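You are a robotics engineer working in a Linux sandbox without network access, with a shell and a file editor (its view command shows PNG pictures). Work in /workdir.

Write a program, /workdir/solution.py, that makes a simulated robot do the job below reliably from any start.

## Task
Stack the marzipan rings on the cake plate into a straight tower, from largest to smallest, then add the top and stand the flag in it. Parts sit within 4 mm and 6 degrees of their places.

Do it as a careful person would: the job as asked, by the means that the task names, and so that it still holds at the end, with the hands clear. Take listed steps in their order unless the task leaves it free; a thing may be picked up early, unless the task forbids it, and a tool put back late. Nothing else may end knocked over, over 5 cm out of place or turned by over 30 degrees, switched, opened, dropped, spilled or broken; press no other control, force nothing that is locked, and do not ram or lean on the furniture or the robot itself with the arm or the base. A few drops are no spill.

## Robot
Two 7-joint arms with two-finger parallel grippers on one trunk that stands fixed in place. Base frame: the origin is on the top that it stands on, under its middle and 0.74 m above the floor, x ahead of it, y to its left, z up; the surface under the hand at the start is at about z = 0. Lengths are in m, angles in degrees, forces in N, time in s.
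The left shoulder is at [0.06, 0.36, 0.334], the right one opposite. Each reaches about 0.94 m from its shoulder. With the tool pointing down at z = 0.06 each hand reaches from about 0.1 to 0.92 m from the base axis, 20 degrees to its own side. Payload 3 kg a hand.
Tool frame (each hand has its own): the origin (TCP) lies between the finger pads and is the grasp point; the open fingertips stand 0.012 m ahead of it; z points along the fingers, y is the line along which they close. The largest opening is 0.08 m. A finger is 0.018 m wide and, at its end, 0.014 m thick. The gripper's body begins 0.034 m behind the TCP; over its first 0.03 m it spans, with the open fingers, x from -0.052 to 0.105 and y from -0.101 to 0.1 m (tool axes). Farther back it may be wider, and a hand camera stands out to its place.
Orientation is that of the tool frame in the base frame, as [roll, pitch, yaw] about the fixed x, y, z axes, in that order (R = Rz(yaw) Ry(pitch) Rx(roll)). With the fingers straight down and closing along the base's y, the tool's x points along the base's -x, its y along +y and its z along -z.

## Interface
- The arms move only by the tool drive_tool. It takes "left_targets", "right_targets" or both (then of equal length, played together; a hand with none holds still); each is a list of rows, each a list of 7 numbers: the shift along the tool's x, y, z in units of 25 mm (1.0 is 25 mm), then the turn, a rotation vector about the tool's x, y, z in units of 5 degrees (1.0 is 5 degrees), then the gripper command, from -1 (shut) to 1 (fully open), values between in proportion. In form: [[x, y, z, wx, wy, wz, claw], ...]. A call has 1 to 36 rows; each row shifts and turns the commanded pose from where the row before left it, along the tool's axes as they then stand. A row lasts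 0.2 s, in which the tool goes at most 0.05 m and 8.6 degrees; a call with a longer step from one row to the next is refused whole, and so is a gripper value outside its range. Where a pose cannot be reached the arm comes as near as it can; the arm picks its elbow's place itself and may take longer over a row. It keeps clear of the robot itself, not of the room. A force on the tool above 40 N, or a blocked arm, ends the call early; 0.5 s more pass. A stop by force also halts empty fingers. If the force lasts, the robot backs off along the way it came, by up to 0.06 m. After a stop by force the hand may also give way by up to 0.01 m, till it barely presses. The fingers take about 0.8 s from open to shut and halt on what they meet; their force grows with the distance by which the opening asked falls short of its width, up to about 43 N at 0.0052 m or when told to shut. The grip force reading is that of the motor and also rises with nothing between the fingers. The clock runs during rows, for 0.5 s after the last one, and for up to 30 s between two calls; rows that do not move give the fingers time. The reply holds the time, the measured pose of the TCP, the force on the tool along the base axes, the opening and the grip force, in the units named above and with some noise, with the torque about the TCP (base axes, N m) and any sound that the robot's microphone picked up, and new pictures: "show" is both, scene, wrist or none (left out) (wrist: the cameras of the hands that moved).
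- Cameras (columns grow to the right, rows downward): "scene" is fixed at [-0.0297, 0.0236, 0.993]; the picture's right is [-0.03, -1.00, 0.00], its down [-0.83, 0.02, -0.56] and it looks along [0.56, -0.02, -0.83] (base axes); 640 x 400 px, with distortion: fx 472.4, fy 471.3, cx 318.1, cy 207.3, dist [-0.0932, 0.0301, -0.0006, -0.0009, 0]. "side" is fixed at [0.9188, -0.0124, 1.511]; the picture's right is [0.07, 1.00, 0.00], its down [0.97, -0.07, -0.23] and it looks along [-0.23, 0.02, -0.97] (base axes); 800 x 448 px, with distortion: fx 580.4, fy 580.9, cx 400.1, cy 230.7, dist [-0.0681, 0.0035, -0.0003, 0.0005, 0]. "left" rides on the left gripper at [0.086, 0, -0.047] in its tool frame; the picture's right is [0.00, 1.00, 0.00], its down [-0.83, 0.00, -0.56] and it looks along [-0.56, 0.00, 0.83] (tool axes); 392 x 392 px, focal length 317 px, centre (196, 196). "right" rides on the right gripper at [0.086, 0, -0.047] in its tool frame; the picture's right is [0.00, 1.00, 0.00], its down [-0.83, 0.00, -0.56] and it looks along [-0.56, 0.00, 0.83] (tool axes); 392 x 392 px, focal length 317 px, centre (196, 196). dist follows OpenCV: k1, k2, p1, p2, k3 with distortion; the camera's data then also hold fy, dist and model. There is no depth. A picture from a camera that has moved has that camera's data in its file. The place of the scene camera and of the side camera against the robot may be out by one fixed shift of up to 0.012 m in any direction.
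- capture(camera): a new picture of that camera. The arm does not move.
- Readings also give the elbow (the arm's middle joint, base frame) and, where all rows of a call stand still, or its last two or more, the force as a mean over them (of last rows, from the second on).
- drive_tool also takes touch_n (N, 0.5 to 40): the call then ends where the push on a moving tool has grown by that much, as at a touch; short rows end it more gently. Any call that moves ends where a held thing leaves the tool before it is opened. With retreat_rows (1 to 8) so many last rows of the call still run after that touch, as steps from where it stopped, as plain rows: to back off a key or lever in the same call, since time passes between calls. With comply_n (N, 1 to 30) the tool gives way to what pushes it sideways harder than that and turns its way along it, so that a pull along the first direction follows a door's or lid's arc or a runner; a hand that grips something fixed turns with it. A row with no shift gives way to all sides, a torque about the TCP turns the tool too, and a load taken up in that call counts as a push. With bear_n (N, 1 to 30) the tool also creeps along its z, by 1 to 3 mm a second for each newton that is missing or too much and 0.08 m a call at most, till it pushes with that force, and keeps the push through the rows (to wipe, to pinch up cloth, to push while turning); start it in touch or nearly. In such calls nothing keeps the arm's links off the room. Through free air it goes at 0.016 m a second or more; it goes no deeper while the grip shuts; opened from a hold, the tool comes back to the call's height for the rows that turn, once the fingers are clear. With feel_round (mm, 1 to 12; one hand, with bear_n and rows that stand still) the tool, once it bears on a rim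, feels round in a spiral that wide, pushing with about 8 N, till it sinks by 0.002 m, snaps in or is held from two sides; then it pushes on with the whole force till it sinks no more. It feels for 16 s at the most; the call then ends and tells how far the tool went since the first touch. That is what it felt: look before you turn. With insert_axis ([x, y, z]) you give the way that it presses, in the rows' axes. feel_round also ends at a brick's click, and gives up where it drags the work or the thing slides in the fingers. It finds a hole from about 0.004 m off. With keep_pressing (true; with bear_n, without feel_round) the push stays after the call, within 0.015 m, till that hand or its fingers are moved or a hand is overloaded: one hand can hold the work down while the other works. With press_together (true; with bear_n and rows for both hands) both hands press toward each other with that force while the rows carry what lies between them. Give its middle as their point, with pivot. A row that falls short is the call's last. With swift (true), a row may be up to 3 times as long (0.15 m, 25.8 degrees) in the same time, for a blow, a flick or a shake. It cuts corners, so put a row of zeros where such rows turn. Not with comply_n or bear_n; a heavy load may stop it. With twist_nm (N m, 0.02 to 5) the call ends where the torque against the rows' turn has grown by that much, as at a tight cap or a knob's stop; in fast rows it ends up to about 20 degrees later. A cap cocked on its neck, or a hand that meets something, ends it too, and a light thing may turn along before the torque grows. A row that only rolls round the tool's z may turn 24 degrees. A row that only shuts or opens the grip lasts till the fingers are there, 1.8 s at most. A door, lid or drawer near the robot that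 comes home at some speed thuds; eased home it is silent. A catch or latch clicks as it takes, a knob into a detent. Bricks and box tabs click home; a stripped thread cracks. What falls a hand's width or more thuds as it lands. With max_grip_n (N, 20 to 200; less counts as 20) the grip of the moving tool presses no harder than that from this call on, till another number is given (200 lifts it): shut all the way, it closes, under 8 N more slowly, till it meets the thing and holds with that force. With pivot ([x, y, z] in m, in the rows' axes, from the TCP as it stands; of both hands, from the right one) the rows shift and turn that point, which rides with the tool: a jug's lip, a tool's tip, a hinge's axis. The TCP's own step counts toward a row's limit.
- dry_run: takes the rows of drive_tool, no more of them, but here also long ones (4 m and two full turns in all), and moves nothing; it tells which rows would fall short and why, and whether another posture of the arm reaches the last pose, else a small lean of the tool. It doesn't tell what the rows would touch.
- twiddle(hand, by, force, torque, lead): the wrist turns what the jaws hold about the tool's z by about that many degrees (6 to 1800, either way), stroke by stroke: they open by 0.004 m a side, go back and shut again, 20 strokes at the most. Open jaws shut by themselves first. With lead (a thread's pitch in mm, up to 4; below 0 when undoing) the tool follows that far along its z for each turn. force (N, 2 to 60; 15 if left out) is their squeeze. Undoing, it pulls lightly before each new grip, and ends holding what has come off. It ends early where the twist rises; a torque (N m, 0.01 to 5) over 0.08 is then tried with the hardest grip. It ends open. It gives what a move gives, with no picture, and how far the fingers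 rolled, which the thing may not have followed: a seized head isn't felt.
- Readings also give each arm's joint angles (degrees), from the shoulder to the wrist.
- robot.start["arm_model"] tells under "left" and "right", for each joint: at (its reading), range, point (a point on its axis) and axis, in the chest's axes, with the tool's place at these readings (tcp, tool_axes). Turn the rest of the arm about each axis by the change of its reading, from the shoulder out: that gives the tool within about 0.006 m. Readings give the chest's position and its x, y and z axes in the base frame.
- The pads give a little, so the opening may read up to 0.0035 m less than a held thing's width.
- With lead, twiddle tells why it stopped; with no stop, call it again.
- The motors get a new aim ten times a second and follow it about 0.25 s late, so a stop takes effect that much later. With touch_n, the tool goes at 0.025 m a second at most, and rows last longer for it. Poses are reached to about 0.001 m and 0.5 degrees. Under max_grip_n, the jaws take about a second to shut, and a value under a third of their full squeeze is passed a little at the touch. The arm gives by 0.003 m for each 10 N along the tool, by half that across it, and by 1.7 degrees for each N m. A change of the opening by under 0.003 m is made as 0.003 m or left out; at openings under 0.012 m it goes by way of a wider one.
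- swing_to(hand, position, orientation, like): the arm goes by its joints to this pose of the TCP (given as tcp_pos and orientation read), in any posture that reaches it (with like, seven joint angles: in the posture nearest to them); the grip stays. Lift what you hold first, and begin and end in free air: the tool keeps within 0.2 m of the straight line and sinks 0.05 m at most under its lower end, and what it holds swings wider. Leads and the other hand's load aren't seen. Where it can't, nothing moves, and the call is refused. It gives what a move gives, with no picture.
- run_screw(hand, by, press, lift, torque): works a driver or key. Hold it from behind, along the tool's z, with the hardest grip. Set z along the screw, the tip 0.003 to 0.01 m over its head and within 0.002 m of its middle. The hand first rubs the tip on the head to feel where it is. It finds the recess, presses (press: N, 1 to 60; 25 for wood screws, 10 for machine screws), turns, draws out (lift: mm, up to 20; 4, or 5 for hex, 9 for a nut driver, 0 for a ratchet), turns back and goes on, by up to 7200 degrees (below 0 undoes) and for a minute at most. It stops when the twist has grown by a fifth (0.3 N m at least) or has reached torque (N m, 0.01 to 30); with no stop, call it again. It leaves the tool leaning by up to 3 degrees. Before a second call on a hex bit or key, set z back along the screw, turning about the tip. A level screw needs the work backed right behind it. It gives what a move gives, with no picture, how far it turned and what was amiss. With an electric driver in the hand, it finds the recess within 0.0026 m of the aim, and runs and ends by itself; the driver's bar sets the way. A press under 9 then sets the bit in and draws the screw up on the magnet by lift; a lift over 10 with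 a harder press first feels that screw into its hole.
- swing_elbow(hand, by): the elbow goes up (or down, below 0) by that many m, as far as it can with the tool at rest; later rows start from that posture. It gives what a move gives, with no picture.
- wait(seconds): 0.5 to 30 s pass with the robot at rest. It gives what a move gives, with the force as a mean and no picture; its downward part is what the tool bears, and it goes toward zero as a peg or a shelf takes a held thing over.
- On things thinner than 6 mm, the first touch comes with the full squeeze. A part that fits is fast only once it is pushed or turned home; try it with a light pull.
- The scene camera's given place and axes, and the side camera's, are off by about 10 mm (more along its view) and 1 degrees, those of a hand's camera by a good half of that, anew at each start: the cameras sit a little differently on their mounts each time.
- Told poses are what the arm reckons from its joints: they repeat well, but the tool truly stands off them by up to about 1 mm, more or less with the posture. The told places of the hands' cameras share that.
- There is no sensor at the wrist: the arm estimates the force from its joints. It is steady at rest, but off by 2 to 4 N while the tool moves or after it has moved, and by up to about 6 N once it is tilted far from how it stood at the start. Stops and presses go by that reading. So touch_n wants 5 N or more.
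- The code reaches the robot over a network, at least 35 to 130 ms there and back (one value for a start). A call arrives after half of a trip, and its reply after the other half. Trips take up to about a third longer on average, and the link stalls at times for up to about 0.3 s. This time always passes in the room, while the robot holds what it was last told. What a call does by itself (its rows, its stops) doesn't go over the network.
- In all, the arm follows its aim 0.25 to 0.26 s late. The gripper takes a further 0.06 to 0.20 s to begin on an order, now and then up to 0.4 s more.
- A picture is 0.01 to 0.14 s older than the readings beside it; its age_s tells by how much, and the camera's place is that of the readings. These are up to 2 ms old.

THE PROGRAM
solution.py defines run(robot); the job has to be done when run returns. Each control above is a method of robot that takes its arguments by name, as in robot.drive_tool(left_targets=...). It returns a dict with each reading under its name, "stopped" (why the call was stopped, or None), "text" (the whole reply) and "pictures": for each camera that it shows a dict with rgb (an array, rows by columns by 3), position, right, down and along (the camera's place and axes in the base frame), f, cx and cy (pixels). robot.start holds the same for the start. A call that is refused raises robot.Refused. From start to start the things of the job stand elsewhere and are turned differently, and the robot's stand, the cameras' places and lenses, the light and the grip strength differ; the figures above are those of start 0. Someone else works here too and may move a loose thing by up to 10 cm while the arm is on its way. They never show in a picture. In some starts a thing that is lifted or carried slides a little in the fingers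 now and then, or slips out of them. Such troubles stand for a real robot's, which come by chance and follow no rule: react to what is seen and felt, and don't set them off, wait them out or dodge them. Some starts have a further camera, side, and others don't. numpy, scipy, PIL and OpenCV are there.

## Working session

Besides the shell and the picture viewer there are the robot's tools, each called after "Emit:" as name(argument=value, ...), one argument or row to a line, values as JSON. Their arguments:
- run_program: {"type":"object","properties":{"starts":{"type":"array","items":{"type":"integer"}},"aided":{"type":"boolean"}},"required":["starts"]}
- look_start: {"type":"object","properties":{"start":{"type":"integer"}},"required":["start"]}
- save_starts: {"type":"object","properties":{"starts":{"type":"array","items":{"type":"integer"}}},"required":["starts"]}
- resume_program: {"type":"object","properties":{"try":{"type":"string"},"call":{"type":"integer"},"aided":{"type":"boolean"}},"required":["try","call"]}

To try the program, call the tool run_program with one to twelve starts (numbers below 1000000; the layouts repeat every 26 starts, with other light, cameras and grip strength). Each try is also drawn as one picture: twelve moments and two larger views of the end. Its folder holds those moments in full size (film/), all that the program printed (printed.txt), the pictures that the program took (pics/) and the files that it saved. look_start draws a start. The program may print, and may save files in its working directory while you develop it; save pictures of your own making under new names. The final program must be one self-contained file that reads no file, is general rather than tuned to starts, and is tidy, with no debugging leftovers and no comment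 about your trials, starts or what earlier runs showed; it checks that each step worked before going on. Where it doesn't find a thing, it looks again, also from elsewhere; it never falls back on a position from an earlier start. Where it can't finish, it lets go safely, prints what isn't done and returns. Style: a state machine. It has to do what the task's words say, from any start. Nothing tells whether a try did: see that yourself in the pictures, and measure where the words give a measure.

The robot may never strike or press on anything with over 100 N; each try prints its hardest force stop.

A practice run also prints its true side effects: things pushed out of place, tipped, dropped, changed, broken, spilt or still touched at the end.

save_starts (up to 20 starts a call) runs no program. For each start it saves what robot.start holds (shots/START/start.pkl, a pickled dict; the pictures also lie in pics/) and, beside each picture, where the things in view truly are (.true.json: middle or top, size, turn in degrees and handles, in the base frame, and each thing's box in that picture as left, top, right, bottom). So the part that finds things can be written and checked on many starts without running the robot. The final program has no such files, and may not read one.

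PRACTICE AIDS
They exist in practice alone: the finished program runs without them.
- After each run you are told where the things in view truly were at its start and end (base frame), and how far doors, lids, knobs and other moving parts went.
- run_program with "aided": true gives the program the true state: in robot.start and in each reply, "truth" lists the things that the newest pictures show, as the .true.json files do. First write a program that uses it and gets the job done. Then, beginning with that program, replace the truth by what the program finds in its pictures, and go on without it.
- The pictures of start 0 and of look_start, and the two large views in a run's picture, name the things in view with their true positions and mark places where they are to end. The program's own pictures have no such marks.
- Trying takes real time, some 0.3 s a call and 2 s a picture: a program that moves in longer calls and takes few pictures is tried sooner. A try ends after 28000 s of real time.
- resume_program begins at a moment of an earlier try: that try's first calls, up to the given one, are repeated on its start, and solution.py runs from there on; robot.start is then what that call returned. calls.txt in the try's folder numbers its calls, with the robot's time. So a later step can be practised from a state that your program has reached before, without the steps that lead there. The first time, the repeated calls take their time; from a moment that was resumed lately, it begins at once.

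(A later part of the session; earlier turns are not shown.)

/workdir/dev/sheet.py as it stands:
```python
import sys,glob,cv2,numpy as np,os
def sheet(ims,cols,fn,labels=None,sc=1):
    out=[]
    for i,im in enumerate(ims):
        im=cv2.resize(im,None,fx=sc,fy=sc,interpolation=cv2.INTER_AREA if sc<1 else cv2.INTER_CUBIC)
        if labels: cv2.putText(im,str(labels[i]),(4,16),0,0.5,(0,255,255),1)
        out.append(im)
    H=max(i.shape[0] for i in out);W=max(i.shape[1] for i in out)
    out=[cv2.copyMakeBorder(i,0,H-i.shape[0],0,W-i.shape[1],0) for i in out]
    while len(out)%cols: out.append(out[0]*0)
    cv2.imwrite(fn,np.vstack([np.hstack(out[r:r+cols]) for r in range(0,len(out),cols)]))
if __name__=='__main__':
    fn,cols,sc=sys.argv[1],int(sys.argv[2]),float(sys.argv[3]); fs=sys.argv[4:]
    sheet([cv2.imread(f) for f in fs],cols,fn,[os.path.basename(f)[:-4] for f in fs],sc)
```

```bash
cd /workdir; ls -la . dev runs; cat dev/p1_shapes.py
```

```text
.:
total 40
drwxr-xr-x  8 agent agent 4096 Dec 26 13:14 .
drwxr-xr-x 22 root  root  4096 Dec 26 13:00 ..
drwxr-xr-x  2 agent agent 4096 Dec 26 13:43 dev
drwxr-xr-x  2 agent agent 4096 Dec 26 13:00 pics
drwxr-xr-x  5 agent agent 4096 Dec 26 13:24 runs
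drwxr-xr-x 42 agent agent 4096 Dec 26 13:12 shots
-rw-r--r--  1 agent agent 6350 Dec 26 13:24 solution.py
drwxr-xr-x  3 agent agent 4096 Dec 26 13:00 start0
drwxr-xr-x  2 agent agent 4096 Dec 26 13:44 v

dev:
total 52
drwxr-xr-x 2 agent agent  4096 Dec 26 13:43 .
drwxr-xr-x 8 agent agent  4096 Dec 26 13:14 ..
-rw-r--r-- 1 agent agent  1873 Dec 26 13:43 common.py
-rw-r--r-- 1 agent agent  2572 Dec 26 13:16 explore_lib.py
-rw-r--r-- 1 agent agent  9012 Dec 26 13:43 p1_shapes.py
-rw-r--r-- 1 agent agent 11841 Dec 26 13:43 p2_vision.py
-rw-r--r-- 1 agent agent  4635 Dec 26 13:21 shapefit.py
-rw-r--r-- 1 agent agent   793 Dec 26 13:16 sheet.py

runs:
total 20
drwxr-xr-x 5 agent agent 4096 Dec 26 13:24 .
drwxr-xr-x 8 agent agent 4096 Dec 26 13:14 ..
drwxr-xr-x 4 agent agent 4096 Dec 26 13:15 003_start0
drwxr-xr-x 4 agent agent 4096 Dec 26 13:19 004_start0
drwxr-xr-x 4 agent agent 4096 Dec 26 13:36 005_start9
"""Stack the marzipan rings on the cake plate, add the top and stand the flag in it.

Every part is round about an axis, so each is found by fitting its outline to the
pictures of the hand cameras.  The same fit calibrates those cameras, tells how a part
lies in the fingers and checks it once it is set down.  Lengths are in metres and
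angles in degrees; a part's place is the middle of its underside.
"""
from collections import namedtuple

import cv2
import numpy as np
from scipy.spatial.transform import Rotation

MM = 0.001
UP = np.array([0.0, 0.0, 1.0])


# ------------------------------------------------------------------ geometry

def unit(v):
    return v / np.maximum(np.linalg.norm(v, axis=-1, keepdims=True), 1e-12)


def turn(axis, degrees):
    return Rotation.from_euler(axis, degrees, degrees=True).as_matrix()


def rotation(vector):
    return Rotation.from_rotvec(vector).as_matrix()


def lean_vector(axis):
    """Rotation vector of the shortest turn from straight up to the axis."""
    hinge = np.array([-axis[1], axis[0], 0.0])
    return unit(hinge) * np.arctan2(np.linalg.norm(hinge), axis[2])


def angle_between(a, b):
    return float(np.degrees(np.arccos(np.clip(a @ b, -1, 1))))


def spokes(count):
    """Unit vectors spread evenly round the z axis."""
    angles = np.arange(count) * 2 * np.pi / count
    return np.stack([np.cos(angles), np.sin(angles), np.zeros(count)], axis=1)


def box_distance(points, low, high):
    """Distance of points from a box, below zero inside it."""
    beyond = np.maximum(np.subtract(low, points), np.subtract(points, high))
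    return np.linalg.norm(np.maximum(beyond, 0), axis=-1) + np.minimum(beyond.max(axis=-1), 0)


class Pose(namedtuple("Pose", "pos axes")):
    """A place with three axes (the columns of a rotation matrix)."""

    def shifted(self, offset):
        return Pose(self.pos + offset, self.axes)

    def backed(self, distance):
        return self.shifted(-distance * self.axes[:, 2])

    def local(self, points):
        return (points - self.pos) @ self.axes

    def world(self, points):
        return self.pos + np.asarray(points) @ self.axes.T


# -------------------------------------------------------------------- shapes

# An outline is where the line of sight grazes a profile of (radius, height) corners,
# from outside (side 1) or inside (side -1).  The channel falls across it in the
# direction of `fall`.  With `facing`, only stretches that face the camera count.
Outline = namedtuple("Outline", "profile side channel fall facing", defaults=(1, None))
# A probe tells a shape roughly from above: the channel is high on one circle at this
# height and low on the others.
Probe = namedtuple("Probe", "channel height high lows")


def profile(*corners):
    return np.array(corners, dtype=float) * MM


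class Shape:
    def __init__(self, name, outer, outlines, probe, inner=None):
        self.name, self.outlines, self.probe = name, outlines, probe
        self.radius, self.height = outer.max(axis=0)
        self.levels = np.linspace(0, self.height, int(self.height / (4 * MM)) + 2)
        self.outer = np.interp(self.levels, outer[:, 1], outer[:, 0])
        self.inner = (np.zeros_like(self.levels) if inner is None
                      else np.interp(self.levels, inner[:, 1], inner[:, 0]))
        self.surface = np.concatenate([
            spokes(int(radius / MM) + 4) * radius + UP * z
            for radii in (self.outer, self.inner) for radius, z in zip(radii, self.levels)
            if radius > 0])


WALL = 18 * MM
RING_SECTION = profile((9, 0), (9, 7.5), (7, 13.3), (4, 17))


def ring_shape(diameter):
    middle = (diameter - WALL) / 2
    outer, inner = (RING_SECTION * [side, 1] + [middle, 0] for side in (1, -1))
    return Shape(f"{diameter / MM:.0f} mm ring", outer,
                 [Outline(outer, 1, "crust"), Outline(inner, -1, "crust", -1)],
                 Probe("crust", 8 * MM, middle, (middle + 17 * MM, max(middle - 15 * MM, 0))),
                 inner)


RINGS = [ring_shape(diameter * MM) for diameter in range(145, 50, -10)]

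TOP_BODY = profile((19.5, 0), (21, 5), (21, 14), (16.5, 22), (9, 25.3), (4.5, 26))
TOP = Shape("top", TOP_BODY,
            [Outline(TOP_BODY, 1, "warmth"),
             Outline(profile((16.5, 22)), 1, "warmth", -1, (0.8, 0.6)),
             Outline(profile((4.5, 26)), 1, "warmth", 1, (0.2, 1.0))],
            Probe("warmth", 13 * MM, 14 * MM, (30 * MM,)))

PLATE_FLOOR = 11 * MM
PLATE = Shape("plate", profile((88, 0), (92, 14), (92, 18)),
              [Outline(profile((85.9, 16.5)), 1, "red")],
              Probe("red", 16 * MM, 80 * MM, (92 * MM,)),
              profile((1, 0), (1, 10), (79, 12), (86, 18)))

HOLDER_BODY = profile((15, 0), (15, 14))
HOLDER = Shape("flag holder", HOLDER_BODY, [Outline(HOLDER_BODY, 1, "red")],
               Probe("warmth", 10 * MM, 8 * MM, (25 * MM,)))

POLE_RADIUS = 2.25 * MM
KNOB = profile((6.5, 93), (6.5, 106))
FLAG = Shape("flag", profile((2.25, 0), (2.25, 91), (6.5, 92), (6.5, 106)),
             [Outline(KNOB, 1, "colour"),
              Outline(profile((1.2, 0)), 1, "red", 1, (1.0, -0.3))], None)
CLOTH = np.array([(out, z) for out in range(5, 47, 4) for z in range(63, 92, 4)]) * MM


class Body:
    """A shape at a place.  `cloth` is the direction in which the flag flies."""

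    def __init__(self, shape, pos, axis=UP, cloth=None):
        self.shape, self.cloth = shape, cloth
        self.pos, self.axis = np.array(pos, dtype=float), unit(np.array(axis, dtype=float))

    def copy(self):
        return Body(self.shape, self.pos, self.axis, self.cloth)

    @property
    def frame(self):
        return Pose(self.pos, rotation(lean_vector(self.axis)))

    @property
    def middle(self):
        return self.pos + self.axis * self.shape.height / 2

    @property
    def tilt(self):
        return angle_between(self.axis, UP)

    def carried(self, start, end):
        """The body after the motion that takes one pose to another."""
        spin = end.axes @ start.axes.T
        return Body(self.shape, end.world(start.local(self.pos)), spin @ self.axis,
                    None if self.cloth is None else spin @ self.cloth)

    def cloth_points(self, direction):
        out = unit(direction - (direction @ self.axis) * self.axis)
        return self.pos + CLOTH[:, :1] * out + CLOTH[:, 1:] * self.axis

    def points(self):
        points = self.frame.world(self.shape.surface)
        if self.cloth is None:
            return points
        return np.concatenate([points, self.cloth_points(self.cloth)])

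    def covers(self, eye, points, margin):
        """Which lines of sight through the points meet the body, before or behind them."""
        frame, shape = self.frame, self.shape
        eye, rays = frame.local(eye), (points - eye) @ frame.axes
        rise = np.where(np.abs(rays[:, 2:]) > 1e-9, rays[:, 2:], 1e-9)
        reach = (shape.levels - eye[2]) / rise
        radii = np.hypot(eye[0] + reach * rays[:, :1], eye[1] + reach * rays[:, 1:2])
        return (((radii < shape.outer + margin) & (reach > 0)).any(axis=1)
                & (radii > shape.inner - margin).any(axis=1))

    def outlines(self, eye):
        """Yield each outline seen from the eye with its points and their normals."""
        frame = self.frame
        local_eye = frame.local(eye)
        for outline in self.shape.outlines:
            corners = outline.profile
            out = spokes(int(np.clip(corners[:, 0].max() / MM * 2.5, 16, 140)))
            sight = np.arctan2(corners[:, 0] - (out @ local_eye)[:, None],
                               local_eye[2] - corners[:, 1])
            grazed = np.argmax(outline.side * sight, axis=1)
            sight = sight[np.arange(len(out)), grazed, None]
            points = out * corners[grazed, :1] + UP * corners[grazed, 1:]
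            normals = outline.fall * (out * np.cos(sight) + UP * np.sin(sight))
            keep = np.ones(len(out), dtype=bool)
            if outline.facing:
                surface = out * outline.facing[0] + UP * outline.facing[1]
                keep = (unit(local_eye - points) * surface).sum(axis=1) > 0.05
            if outline.side < 0:
                beside = points + 0.8 * MM * normals
                keep = ~self.covers(eye, frame.world(beside), 0)
            yield outline, frame.world(points[keep]), normals[keep] @ frame.axes.T
        if self.shape is FLAG:
            spine = self.pos + np.arange(6, 80, 3)[:, None] * MM * self.axis
            across = unit(np.cross(self.axis, self.pos - eye))
            normals = np.repeat([across, -across], len(spine), axis=0)
            yield (Outline(None, 1, "red"), np.tile(spine, (2, 1)) + POLE_RADIUS * normals,
                   normals)


def finger_boxes(gap):
    """Tip and root of the finger on the tool's +y side, as boxes in the tool frame."""
    return (([-9 * MM, gap / 2, -1], [9 * MM, gap / 2 + 14 * MM, 12 * MM]),
            ([-11 * MM, gap / 2 + 4 * MM, -1], [11 * MM, gap / 2 + 28 * MM, -12 * MM]))
```

```bash
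cd /workdir; cat dev/p2_vision.py; cat dev/common.py
```

```text
# -------------------------------------------------------------------- vision

class Picture:
    """A hand camera's picture.  Its pose follows the calibration of that camera."""

    def __init__(self, camera, shot, tcp, gap):
        self.camera, self.gap = camera, gap
        self.tool = Pose(np.array(tcp), Camera.axes_of(shot) @ camera.told.axes.T)
        self.focal, self.centre = shot["f"], np.array([shot["cx"], shot["cy"]]) - 0.5
        self.rgb = np.asarray(shot["rgb"], dtype=np.float32)
        self.size = np.array(self.rgb.shape[1::-1])
        self.crusts = {}

    @property
    def pose(self):
        mount = self.camera.mount
        return Pose(self.tool.world(mount.pos), self.tool.axes @ mount.axes)

    def project(self, points):
        """Pixels and depths of points."""
        local = self.pose.local(points)
        depth = np.maximum(local[..., 2], 0.01)
        return self.centre + self.focal * local[..., :2] / depth[..., None], depth

    def channel(self, name, depth):
        """Warmth is red less blue; crust is warmth with the icing lines filled in."""
        if name == "colour":
            return self.rgb
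        if name == "red":
            return np.ascontiguousarray(self.rgb[..., 0])
        if name == "cloth":
            return self.rgb[..., 0] - 2 * self.rgb[..., 1] + self.rgb[..., 2] / 2
        warmth = self.rgb[..., 0] - self.rgb[..., 2]
        if name == "warmth":
            return warmth
        width = (int(2.5 * MM * self.focal / depth) | 1) + 2
        if width not in self.crusts:
            disc = cv2.getStructuringElement(cv2.MORPH_ELLIPSE, (width, width))
            self.crusts[width] = cv2.morphologyEx(warmth, cv2.MORPH_CLOSE, disc)
        return self.crusts[width]

    def shows(self, points, border=3):
        """Which points lie inside the picture and clear of the fingers."""
        pixels, depth = self.project(points)
        seen = ((pixels > border) & (pixels < self.size - 1 - border)).all(axis=-1) & (depth > 0.02)
        eye = self.camera.mount.pos
        rays = self.tool.local(points) - eye
        rays[np.abs(rays) < 1e-9] = 1e-9
        margin = self.camera.doubt + 1.5 * MM
        for mirror in ([1, 1, 1], [1, -1, 1]):
            for low, high in finger_boxes(self.gap):
                near = (np.subtract(low, margin) - eye * mirror) / (rays * mirror)
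                far = (np.add(high, margin) - eye * mirror) / (rays * mirror)
                seen &= np.minimum(near, far).max(axis=-1) > np.maximum(near, far).min(axis=-1)
        return seen

    def read(self, image, pixels):
        pixels = pixels.astype(np.float32)
        return cv2.remap(image, pixels[..., 0], pixels[..., 1], cv2.INTER_LINEAR,
                         borderMode=cv2.BORDER_REPLICATE)

    def plan_view(self, channel, z, cell):
        """The channel on the level plane at z: (values with NaN where unseen, places)."""
        eye = self.pose.pos
        ahead = self.pose.axes[:, 2]
        depth = (eye[2] - z) / max(-ahead[2], 0.5)
        steps = np.arange(-0.85 * depth, 0.85 * depth, cell)
        places = np.stack(np.meshgrid(steps, steps, [0.0], indexing="ij"), axis=-1)[:, :, 0]
        places += eye + depth * ahead
        places[..., 2] = z
        image = cv2.GaussianBlur(self.channel(channel, depth), (0, 0),
                                 0.4 * cell * self.focal / depth)
        values = self.read(image, self.project(places)[0])
        values[~self.shows(places, 0)] = np.nan
        return values, places


class Camera:
    """Where a hand camera sits on its tool: as told, and as calibrated."""

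    def __init__(self, tool, shot):
        self.told = Pose(tool.local(np.array(shot["position"])), tool.axes.T @ self.axes_of(shot))
        self.mount = self.told
        self.doubt = 6 * MM

    @staticmethod
    def axes_of(shot):
        axes = np.stack([shot["right"], shot["down"], shot["along"]], axis=1)
        return Rotation.from_matrix(axes).as_matrix()


Edges = namedtuple("Edges", "points normals pixels found")
EDGE_STEP = 20


def find_edges(picture, body, others, reach):
    """Search the picture across the body's outlines, up to `reach` to either side."""
    eye, axes = picture.pose
    results = []
    for outline, points, normals in body.outlines(eye):
        keep = picture.shows(points)
        for other in others:
            if outline.side > 0 or other.middle[2] > body.middle[2] - 8 * MM:
                keep &= ~other.covers(eye, points + MM * normals, 1.2 * MM)
        if not keep.any():
            continue
        points, normals = points[keep], unit((normals[keep] @ axes)[:, :2])
        pixels, depth = picture.project(points)
        depth = np.median(depth)
        span = max(2.5, reach * picture.focal / depth)
        offsets = np.arange(-round(2 * span) - 3, round(2 * span) + 4) / 2
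        lines = pixels[:, None] + offsets[:, None] * normals[:, None]
        along = (normals[:, ::-1] * [1, -1])[:, None]
        image = picture.channel(outline.channel, depth)
        values = sum(picture.read(image, lines + k * along) for k in (-0.8, 0, 0.8)) / 3
        steps = values[:, :-6] - values[:, 6:]
        sharp = steps + values[:, 2:-4] - values[:, 4:-2]
        if outline.channel == "colour":
            steps, sharp = (np.linalg.norm(v, axis=-1) for v in (steps, sharp))
        offsets = offsets[3:-3]
        peaks = (sharp[:, 1:-1] >= sharp[:, :-2]) & (sharp[:, 1:-1] > sharp[:, 2:])
        liking = peaks * sharp[:, 1:-1] * np.exp(-0.6 * (offsets[1:-1] / span) ** 2)
        rows, best = np.arange(len(points)), liking.argmax(axis=1) + 1
        before, at, after = (sharp[rows, best + k] for k in (-1, 0, 1))
        shift = offsets[best] + 0.25 * (before - after) / np.minimum(before - 2 * at + after, -1e-6)
        found = (liking.max(axis=1) > 0) & (steps[rows, best] > EDGE_STEP)
        results.append((body.frame.local(points), normals,
                        pixels + np.where(found, shift, 0)[:, None] * normals, found))
    if not results:
        return Edges(np.zeros((0, 3)), np.zeros((0, 2)), np.zeros((0, 2)), np.zeros(0, dtype=bool))
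    return Edges(*map(np.concatenate, zip(*results)))


def edge_misses(picture, body, edges):
    """Miss of each edge point, in units of its usual scatter, and that unit in pixels."""
    pixels, depth = picture.project(body.frame.world(edges.points))
    scatter = np.hypot(0.5, 0.3 * MM * picture.focal / depth)
    return ((pixels - edges.pixels) * edges.normals).sum(axis=1) / scatter, scatter


Support = namedtuple("Support", "share count")


def support(picture, body, others=()):
    """How many outline points could be seen, and the share of them that is truly there."""
    edges = find_edges(picture, body, others, 1.5 * MM)
    hits = edges.found & (np.abs(edge_misses(picture, body, edges)[0]) < 2.2)
    return Support(hits.sum() / max(len(hits), 1), len(hits))


# What is known of a body beforehand: spreads of its place along three axes and of its
# tilt about them.
Belief = namedtuple("Belief", "shift tilt axes", defaults=(np.eye(3),))
LEVEL = Belief((0.03, 0.03, 0.5 * MM), (0.3, 0.3, 0.3))
LOOSE = Belief((0.03, 0.03, 6 * MM), (12, 12, 12))
WIDE = np.array([8, 5, 3, 1.5, 1.5]) * MM
NARROW = np.array([4, 2, 1.5]) * MM
SHARED_ERROR = 3


def fit(sightings, beliefs, others=(), reaches=WIDE, camera=None):
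    """Move bodies, and a camera's mount if given, till outlines and edges agree.

    `sightings` are (picture, body) pairs; `beliefs` maps each body to its Belief.
    """
    slots = {body: slice(6 * i, 6 * i + 6) for i, body in enumerate(beliefs)}
    believed = {body: body.copy() for body in beliefs}
    size = 6 * len(beliefs) + 6
    mount_slot = slice(size - 6, size)
    mount_spread = np.repeat([10 * MM, np.radians(0.8)], 3)
    for reach in reaches:
        measured = [(picture, body, find_edges(picture, body,
                                               [o for o in others if o is not body], reach))
                    for picture, body in sightings]
        for _ in range(3):
            normal, pull = np.zeros((size, size)), np.zeros(size)
            for picture, body, edges in measured:
                misses, scatter = edge_misses(picture, body, edges)
                points = body.frame.world(edges.points)
                local = picture.pose.local(points)
                across = (edges.normals * local[:, :2]).sum(axis=1) / local[:, 2]
                slope = np.column_stack([edges.normals, -across])
                slope *= (picture.focal / local[:, 2] / scatter)[:, None]
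                in_base = slope @ picture.pose.axes.T
                rows = np.zeros((len(points), size))
                rows[:, slots[body]] = np.hstack([in_base, np.cross(points - body.pos, in_base)])
                if picture.camera is camera:
                    rows[:, mount_slot] = -np.hstack([slope, np.cross(local, slope)])
                weights = edges.found / (1 + (misses * MM / reach) ** 2) / SHARED_ERROR ** 2
                normal += rows.T @ (rows * weights[:, None])
                pull -= rows.T @ (misses * weights)
            for body, belief in beliefs.items():
                axes = np.kron(np.eye(2), belief.axes)
                spread = np.concatenate([belief.shift, np.radians(belief.tilt)])
                stiffness = axes @ np.diag(spread ** -2.0) @ axes.T
                drift = np.concatenate([body.pos - believed[body].pos,
                                        np.cross(believed[body].axis, body.axis)])
                normal[slots[body], slots[body]] += stiffness
                pull[slots[body]] -= stiffness @ drift
            normal[mount_slot, mount_slot] += np.diag(mount_spread ** -2.0)
            if camera:
                told, mount = camera.told, camera.mount
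                twist = Rotation.from_matrix(told.axes.T @ mount.axes).as_rotvec()
                pull[mount_slot] -= np.concatenate([told.local(mount.pos), twist]) / mount_spread ** 2
            step = np.linalg.solve(normal, pull)
            for body, slot in slots.items():
                body.pos = body.pos + step[slot][:3]
                body.axis = rotation(step[slot][3:]) @ body.axis
            if camera:
                shift, twist = step[mount_slot].reshape(2, 3)
                camera.mount = Pose(mount.world(shift), mount.axes @ rotation(twist))


def likely_places(picture, shape, z, count):
    """Places on the level z where the picture looks most like the shape."""
    probe, cell = shape.probe, 2.5 * MM
    values, places = picture.plan_view(probe.channel, z + probe.height, cell)
    rim = int(max(probe.lows) / cell) + 2
    padded = np.pad(values, rim, constant_values=np.nan)

    def shifted(offset):
        row, column = rim + np.round(offset[:2] / cell).astype(int)
        return padded[row:row + values.shape[0], column:column + values.shape[1]]

    score = np.zeros_like(values)
    for out in spokes(24):
        low = np.max([shifted(out * radius) for radius in probe.lows], axis=0)
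        score += np.nan_to_num(np.clip(shifted(out * probe.high) - low, -20, 70)) / 24
    score = cv2.GaussianBlur(score, (0, 0), 1)
    peaks = np.argwhere((score == cv2.dilate(score, np.ones((9, 9)))) & (score > 14))
    peaks = sorted(map(tuple, peaks), key=lambda peak: -score[peak])
    return [places[peak] - UP * probe.height for peak in peaks[:count]]


def cloth_match(pictures, flag, direction):
    """Share of the cloth that shows red, in the picture that shows it best."""
    points = flag.cloth_points(direction)
    shares = [0.0]
    for picture in pictures:
        seen = picture.shows(points)
        if seen.mean() > 0.5:
            pixels = picture.project(points[seen])[0][None]
            shares.append(float((picture.read(picture.channel("cloth", 1), pixels) > 45).mean()))
    return max(shares)


import sys,pickle,time; sys.path.insert(0,'/workdir/dev')
from sheet import sheet
import glob
src=''.join(open(f).read() for f in sorted(glob.glob('/workdir/dev/p[0-9]_*.py')))
exec(compile(src,'sol','exec'))
np.set_printoptions(precision=2,suppress=True,linewidth=200)
def tool_of(r,h): return Pose(np.array(r[h+'_tcp_pos']),Rotation.from_euler('xyz',r[h+'_orientation'],degrees=True).as_matrix())
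def load(run):
    st,log=pickle.load(open(f'/workdir/runs/{run}/log.pkl','rb'))
    cams={h:Camera(tool_of(st,h),st['pictures'][h]) for h in('left','right')}
    P=[]
    for tag,r in log:
        for h,s in r['pictures'].items():
            if h in cams and h+'_tcp_pos' in r:
                p=Picture(cams[h],s,r[h+'_tcp_pos'],r[h+'_finger_gap']); p.tag=tag; p.hand=h; p.truth=r.get('truth'); P.append(p)
    return st,cams,P
def tbody(o):
    n=o['name']; c=np.array(o['centre'])
    sh=RINGS[round((.145-o['size'][0])/.01)] if n=='marzipan ring' else TOP if 'top' in n else PLATE if 'plate' in n else FLAG if 'flag' in n else None
    if sh is None: return None
    if sh is FLAG: c=c-.02*np.array([np.cos(np.radians(o['yaw'])),np.sin(np.radians(o['yaw'])),0])
    b=Body(sh,c-UP*sh.height/2); b.ttilt=o['tilt']; return b
def tbodies(T): return {b.shape:b for b in map(tbody,T) if b}
def draw(p,bodies,others=(),sc=2):
    im=cv2.resize(p.rgb[...,::-1].astype('u1'),None,fx=sc,fy=sc,interpolation=cv2.INTER_CUBIC)
    for b in bodies:
        e=find_edges(p,b,[o for o in others if o is not b],1.5*MM); ok=e.found&(abs(edge_misses(p,b,e)[0])<2.2)
        for u,k in zip(p.project(b.frame.world(e.points))[0],ok):
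            cv2.circle(im,tuple(int(a) for a in (u+.5)*sc*8-4),9,(0,255,0) if k else (255,0,255),-1,cv2.LINE_AA,3)
    return im
def mount(c): return c.told.local(c.mount.pos)*1000,np.degrees(Rotation.from_matrix(c.told.axes.T@c.mount.axes).as_rotvec())
```

```bash
cd /workdir; cat dev/explore_lib.py; cat solution.py | sed -n 1,400p | tail -n 150
```

```text
import numpy as np, pickle
from scipy.spatial.transform import Rotation as Rot
DOWN=np.diag([-1.,1,-1])
def Rz(d): return Rot.from_euler('z',d,degrees=True).as_matrix()
def Ry(d): return Rot.from_euler('y',d,degrees=True).as_matrix()
def Rx(d): return Rot.from_euler('x',d,degrees=True).as_matrix()
CAM=np.array([0.086,0,-0.047]); AL=np.array([-0.5628,0,0.8266])
class B:
    def __init__(s,robot):
        s.r=robot; s.last=robot.start; s.claw={'left':1.,'right':1.}; s.log=[]; s.truth=robot.start.get('truth')
    def pose(s,h):
        return np.array(s.last[h+'_tcp_pos']),Rot.from_euler('xyz',s.last[h+'_orientation'],degrees=True).as_matrix()
    def note(s,tag,rep):
        s.last={**s.last,**rep}
        s.log.append((tag,rep))
        if rep.get('truth'): s.truth=rep['truth']
    def go(s,h,p,R=None,claw=None,step=0.04,show='none',tag='',still=1,**kw):
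        p0,R0=s.pose(h); p=np.array(p,float)
        if R is None: R=R0
        if claw is not None: s.claw[h]=claw
        def split(R):
            z=-R[:,2]; ax=np.cross([0,0,1],z); n=np.linalg.norm(ax)
            t=ax/n*np.arctan2(n,z[2]) if n>1e-9 else np.zeros(3)
            Y=Rot.from_rotvec(-t).as_matrix()@R@DOWN
            y=np.degrees(np.arctan2(Y[1,0],Y[0,0])); mid=55 if h=='right' else -55
            return t,(y-mid+180)%360-180+mid
        t0,y0=split(R0); t1,y1=split(R)
        n=int(max(1,np.ceil(np.linalg.norm(p-p0)/step),np.ceil((np.degrees(np.linalg.norm(t1-t0))+abs(y1-y0))/8)))
        Rs=[Rot.from_rotvec(t0+(t1-t0)*i/n).as_matrix()@Rz(y0+(y1-y0)*i/n)@DOWN for i in range(n+1)]
        rows=[]
        for i in range(n):
            rows.append([*(Rs[i].T@(p-p0)/n/0.025),*(np.degrees(Rot.from_matrix(Rs[i].T@Rs[i+1]).as_rotvec())/5),s.claw[h]])
        rows+=[[0]*6+[s.claw[h]]]*still
        rows=[[float(v) for v in r] for r in rows]
        rep=s.r.drive_tool(**{h+'_targets':rows},show=show,**kw)
        s.note(tag,rep)
        p1,R1=s.pose(h)
        print(tag,h,'t',rep['time_s'],'err',np.round((p1-p)*1000,1),np.round(np.degrees(Rot.from_matrix(R.T@R1).as_rotvec()),2),'F',rep[h+'_contact_force'],'gap',rep[h+'_finger_gap'],rep[h+'_grasp_force'],rep['stopped'],'q',rep[h+'_joint angles'])
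        return rep
    def view(s,h,target,dist,yaw,pitch=0,roll=0,tag='view'):
        R=Rz(yaw)@DOWN@Ry(pitch)@Rx(roll)
        c=np.array(target)-R@AL*dist
        return s.go(h,c-R@CAM,R,show='wrist',tag=tag)
    def cap(s,c,tag=''):
        rep=s.r.capture(camera=c); s.note(tag,rep); return rep
    def save(s):
        pickle.dump((s.r.start,s.log),open('log.pkl','wb'))
import numpy as np, pickle
from scipy.spatial.transform import Rotation as Rot
DOWN=np.diag([-1.,1,-1])
def Rz(d): return Rot.from_euler('z',d,degrees=True).as_matrix()
def Ry(d): return Rot.from_euler('y',d,degrees=True).as_matrix()
def Rx(d): return Rot.from_euler('x',d,degrees=True).as_matrix()
CAM=np.array([0.086,0,-0.047]); AL=np.array([-0.5628,0,0.8266])
class B:
    def __init__(s,robot):
        s.r=robot; s.last=robot.start; s.claw={'left':1.,'right':1.}; s.log=[]; s.truth=robot.start.get('truth')
    def pose(s,h):
        return np.array(s.last[h+'_tcp_pos']),Rot.from_euler('xyz',s.last[h+'_orientation'],degrees=True).as_matrix()
    def note(s,tag,rep):
        s.last={**s.last,**rep}
        s.log.append((tag,rep))
        if rep.get('truth'): s.truth=rep['truth']
    def go(s,h,p,R=None,claw=None,step=0.04,show='none',tag='',still=1,**kw):
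        p0,R0=s.pose(h); p=np.array(p,float)
        if R is None: R=R0
        if claw is not None: s.claw[h]=claw
        def split(R):
            z=-R[:,2]; ax=np.cross([0,0,1],z); n=np.linalg.norm(ax)
            t=ax/n*np.arctan2(n,z[2]) if n>1e-9 else np.zeros(3)
            Y=Rot.from_rotvec(-t).as_matrix()@R@DOWN
            y=np.degrees(np.arctan2(Y[1,0],Y[0,0])); mid=55 if h=='right' else -55
            return t,(y-mid+180)%360-180+mid
        t0,y0=split(R0); t1,y1=split(R)
        n=int(max(1,np.ceil(np.linalg.norm(p-p0)/step),np.ceil((np.degrees(np.linalg.norm(t1-t0))+abs(y1-y0))/8)))
        Rs=[Rot.from_rotvec(t0+(t1-t0)*i/n).as_matrix()@Rz(y0+(y1-y0)*i/n)@DOWN for i in range(n+1)]
        rows=[]
        for i in range(n):
            rows.append([*(Rs[i].T@(p-p0)/n/0.025),*(np.degrees(Rot.from_matrix(Rs[i].T@Rs[i+1]).as_rotvec())/5),s.claw[h]])
        rows+=[[0]*6+[s.claw[h]]]*still
        rows=[[float(v) for v in r] for r in rows]
        rep=s.r.drive_tool(**{h+'_targets':rows},show=show,**kw)
        s.note(tag,rep)
        p1,R1=s.pose(h)
        print(tag,h,'t',rep['time_s'],'err',np.round((p1-p)*1000,1),np.round(np.degrees(Rot.from_matrix(R.T@R1).as_rotvec()),2),'F',rep[h+'_contact_force'],'gap',rep[h+'_finger_gap'],rep[h+'_grasp_force'],rep['stopped'],'q',rep[h+'_joint angles'])
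        return rep
    def view(s,h,target,dist,yaw,pitch=0,roll=0,tag='view'):
        R=Rz(yaw)@DOWN@Ry(pitch)@Rx(roll)
        c=np.array(target)-R@AL*dist
        return s.go(h,c-R@CAM,R,show='wrist',tag=tag)
    def cap(s,c,tag=''):
        rep=s.r.capture(camera=c); s.note(tag,rep); return rep
    def save(s):
        pickle.dump((s.r.start,s.log),open('log.pkl','wb'))
def run(robot):
    b=B(robot)
    def get(n,d=None): return [np.array(o['centre']) for o in b.truth if n in o['name'] and (d is None or abs(o['size'][0]-d)<.002)][0]
    def tilt(n,d=None): return [o['tilt'] for o in b.truth if n in o['name'] and (d is None or abs(o['size'][0]-d)<.002)][0]
    park={'left':[0.45,0.45,0.35],'right':[0.45,-0.45,0.35]}
    try:
        plate=get('plate')
        for h,s in(('left',-1),('right',1)): b.go(h,park[h],DOWN)
        for h,s in(('left',-1),('right',1)):
            b.view(h,[0.58,-s*.22,0.02],.53,0,34)
            for yaw,pitch,d,dy in [(90,15,.38,.15),(135,0,.3,.08),(-20,0,.32,.12),(45,-15,.25,0)]:
                b.view(h,plate+[0.03,-s*dy,0],d,s*yaw,pitch)
            b.go(h,park[h],DOWN)
        ztop=0.022
        for i in range(11):
            D=0.145-0.01*i if i<10 else .042
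            name=('ring',D) if i<10 else ('top',)
            r=get(*name); h='right' if r[1]<plate[1] else 'left'; s=1 if h=='right' else -1
            wall=D>0.07
            R=DOWN if i<10 else Rz(s*80)@DOWN
            off=np.array([0,-s*(D/2-0.009) if wall else 0,0.0])
            half=.0085 if i<10 else .013
            b.go(h,[r[0],r[1],max(.17,ztop+.06)],R,claw=-0.05 if wall else 1)
            b.view(h,r,.22,0 if i<10 else s*80,tag='look%d'%i)
            r=get(*name)
            g=r+R@off; g[2]=r[2]-half+0.014
            b.go(h,g+[0,0,.04],R,show='wrist',tag='above%d'%i)
            b.go(h,g,R,step=.02,tag='at')
            b.go(h,g,R,claw=-1,still=6,tag='shut',max_grip_n=20)
            b.go(h,g+[0,0,.04],R,step=.02,show='wrist',tag='lift%d'%i)
            b.go(h,[g[0],g[1],max(.15,ztop+.08)],R)
            R=Rz(s*40)@DOWN
            q=plate+R@off; q[2]=max(.15,ztop+.014+.09)
            b.go(h,q,R,show='wrist',tag='over%d'%i)
            e=get(*name)-plate; e[2]=0; print('held off',e,tilt(*name))
            q=q-e; q[2]=ztop+.014+.008
            b.go(h,q,R,step=.025,show='wrist',tag='near%d'%i)
            q[2]-=.016
            b.go(h,q,R,step=.003,tag='touch',touch_n=5)
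            p,_=b.pose(h); print('touch z',p[2]); ztop=p[2]-.014+2*half
            gap=b.last[h+'_finger_gap']
            b.go(h,p,R,claw=min(1,(gap+.014)/.04-1),still=4,tag='open')
            b.go(h,p+[0,0,.05],R,step=.025)
            b.view(h,[plate[0],plate[1],ztop-.01],.21,s*40,tag='check%d'%i)
            b.view(h,[plate[0],plate[1],ztop-.01],.21,s*120,tag='checkb%d'%i)
            print('placed',get(*name),tilt(*name),get('plate'))
            b.go(h,park[h],DOWN)
        h='right'; f=get('flag')+[0,-.02,0]; R=Rz(90)@DOWN
        b.go(h,[f[0],f[1]-.1,.3],R,claw=-.1)
        b.view(h,f,.24,90,tag='flook'); b.view(h,f,.24,45,tag='flook')
        g=np.array([f[0],f[1],.113])
        b.go(h,g+[0,0,.04],R,show='wrist',tag='fabove')
        b.go(h,g,R,step=.01,show='wrist',tag='fat')
        b.go(h,g,R,claw=-1,still=6,show='wrist',tag='fshut',max_grip_n=20)
        b.go(h,g+[0,0,.04],R,step=.005,show='wrist',tag='flift')
        b.go(h,[g[0],g[1],ztop+.13],R,show='wrist',tag='fup')
        t=get('top'); q=np.array([t[0],t[1],ztop+.102+.02])
        b.go(h,q,R,show='wrist',tag='fover'); print(get('flag'),get('top'),tilt('flag'))
        q[2]-=.016
        b.go(h,q,R,step=.01,show='wrist',tag='fnear')
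        b.view('left',[t[0],t[1],ztop+.02],.3,-10,-25,tag='side') if False else None
        q[2]-=.035
        b.go(h,q,R,step=.003,touch_n=6,show='wrist',tag='fin')
        p,_=b.pose(h); print('in z',p[2],ztop,get('flag'),get('top'))
        b.go(h,p,R,claw=-.2,still=4,show='wrist',tag='fopen')
        b.go(h,p+[0,0,.05],R,show='wrist',tag='fclear'); print(get('flag'),tilt('flag'),get('top'))
        b.view(h,[t[0],t[1],ztop+.04],.26,30,-10,tag='fcheck')
        b.go(h,park[h],DOWN)
    finally: b.save()
```

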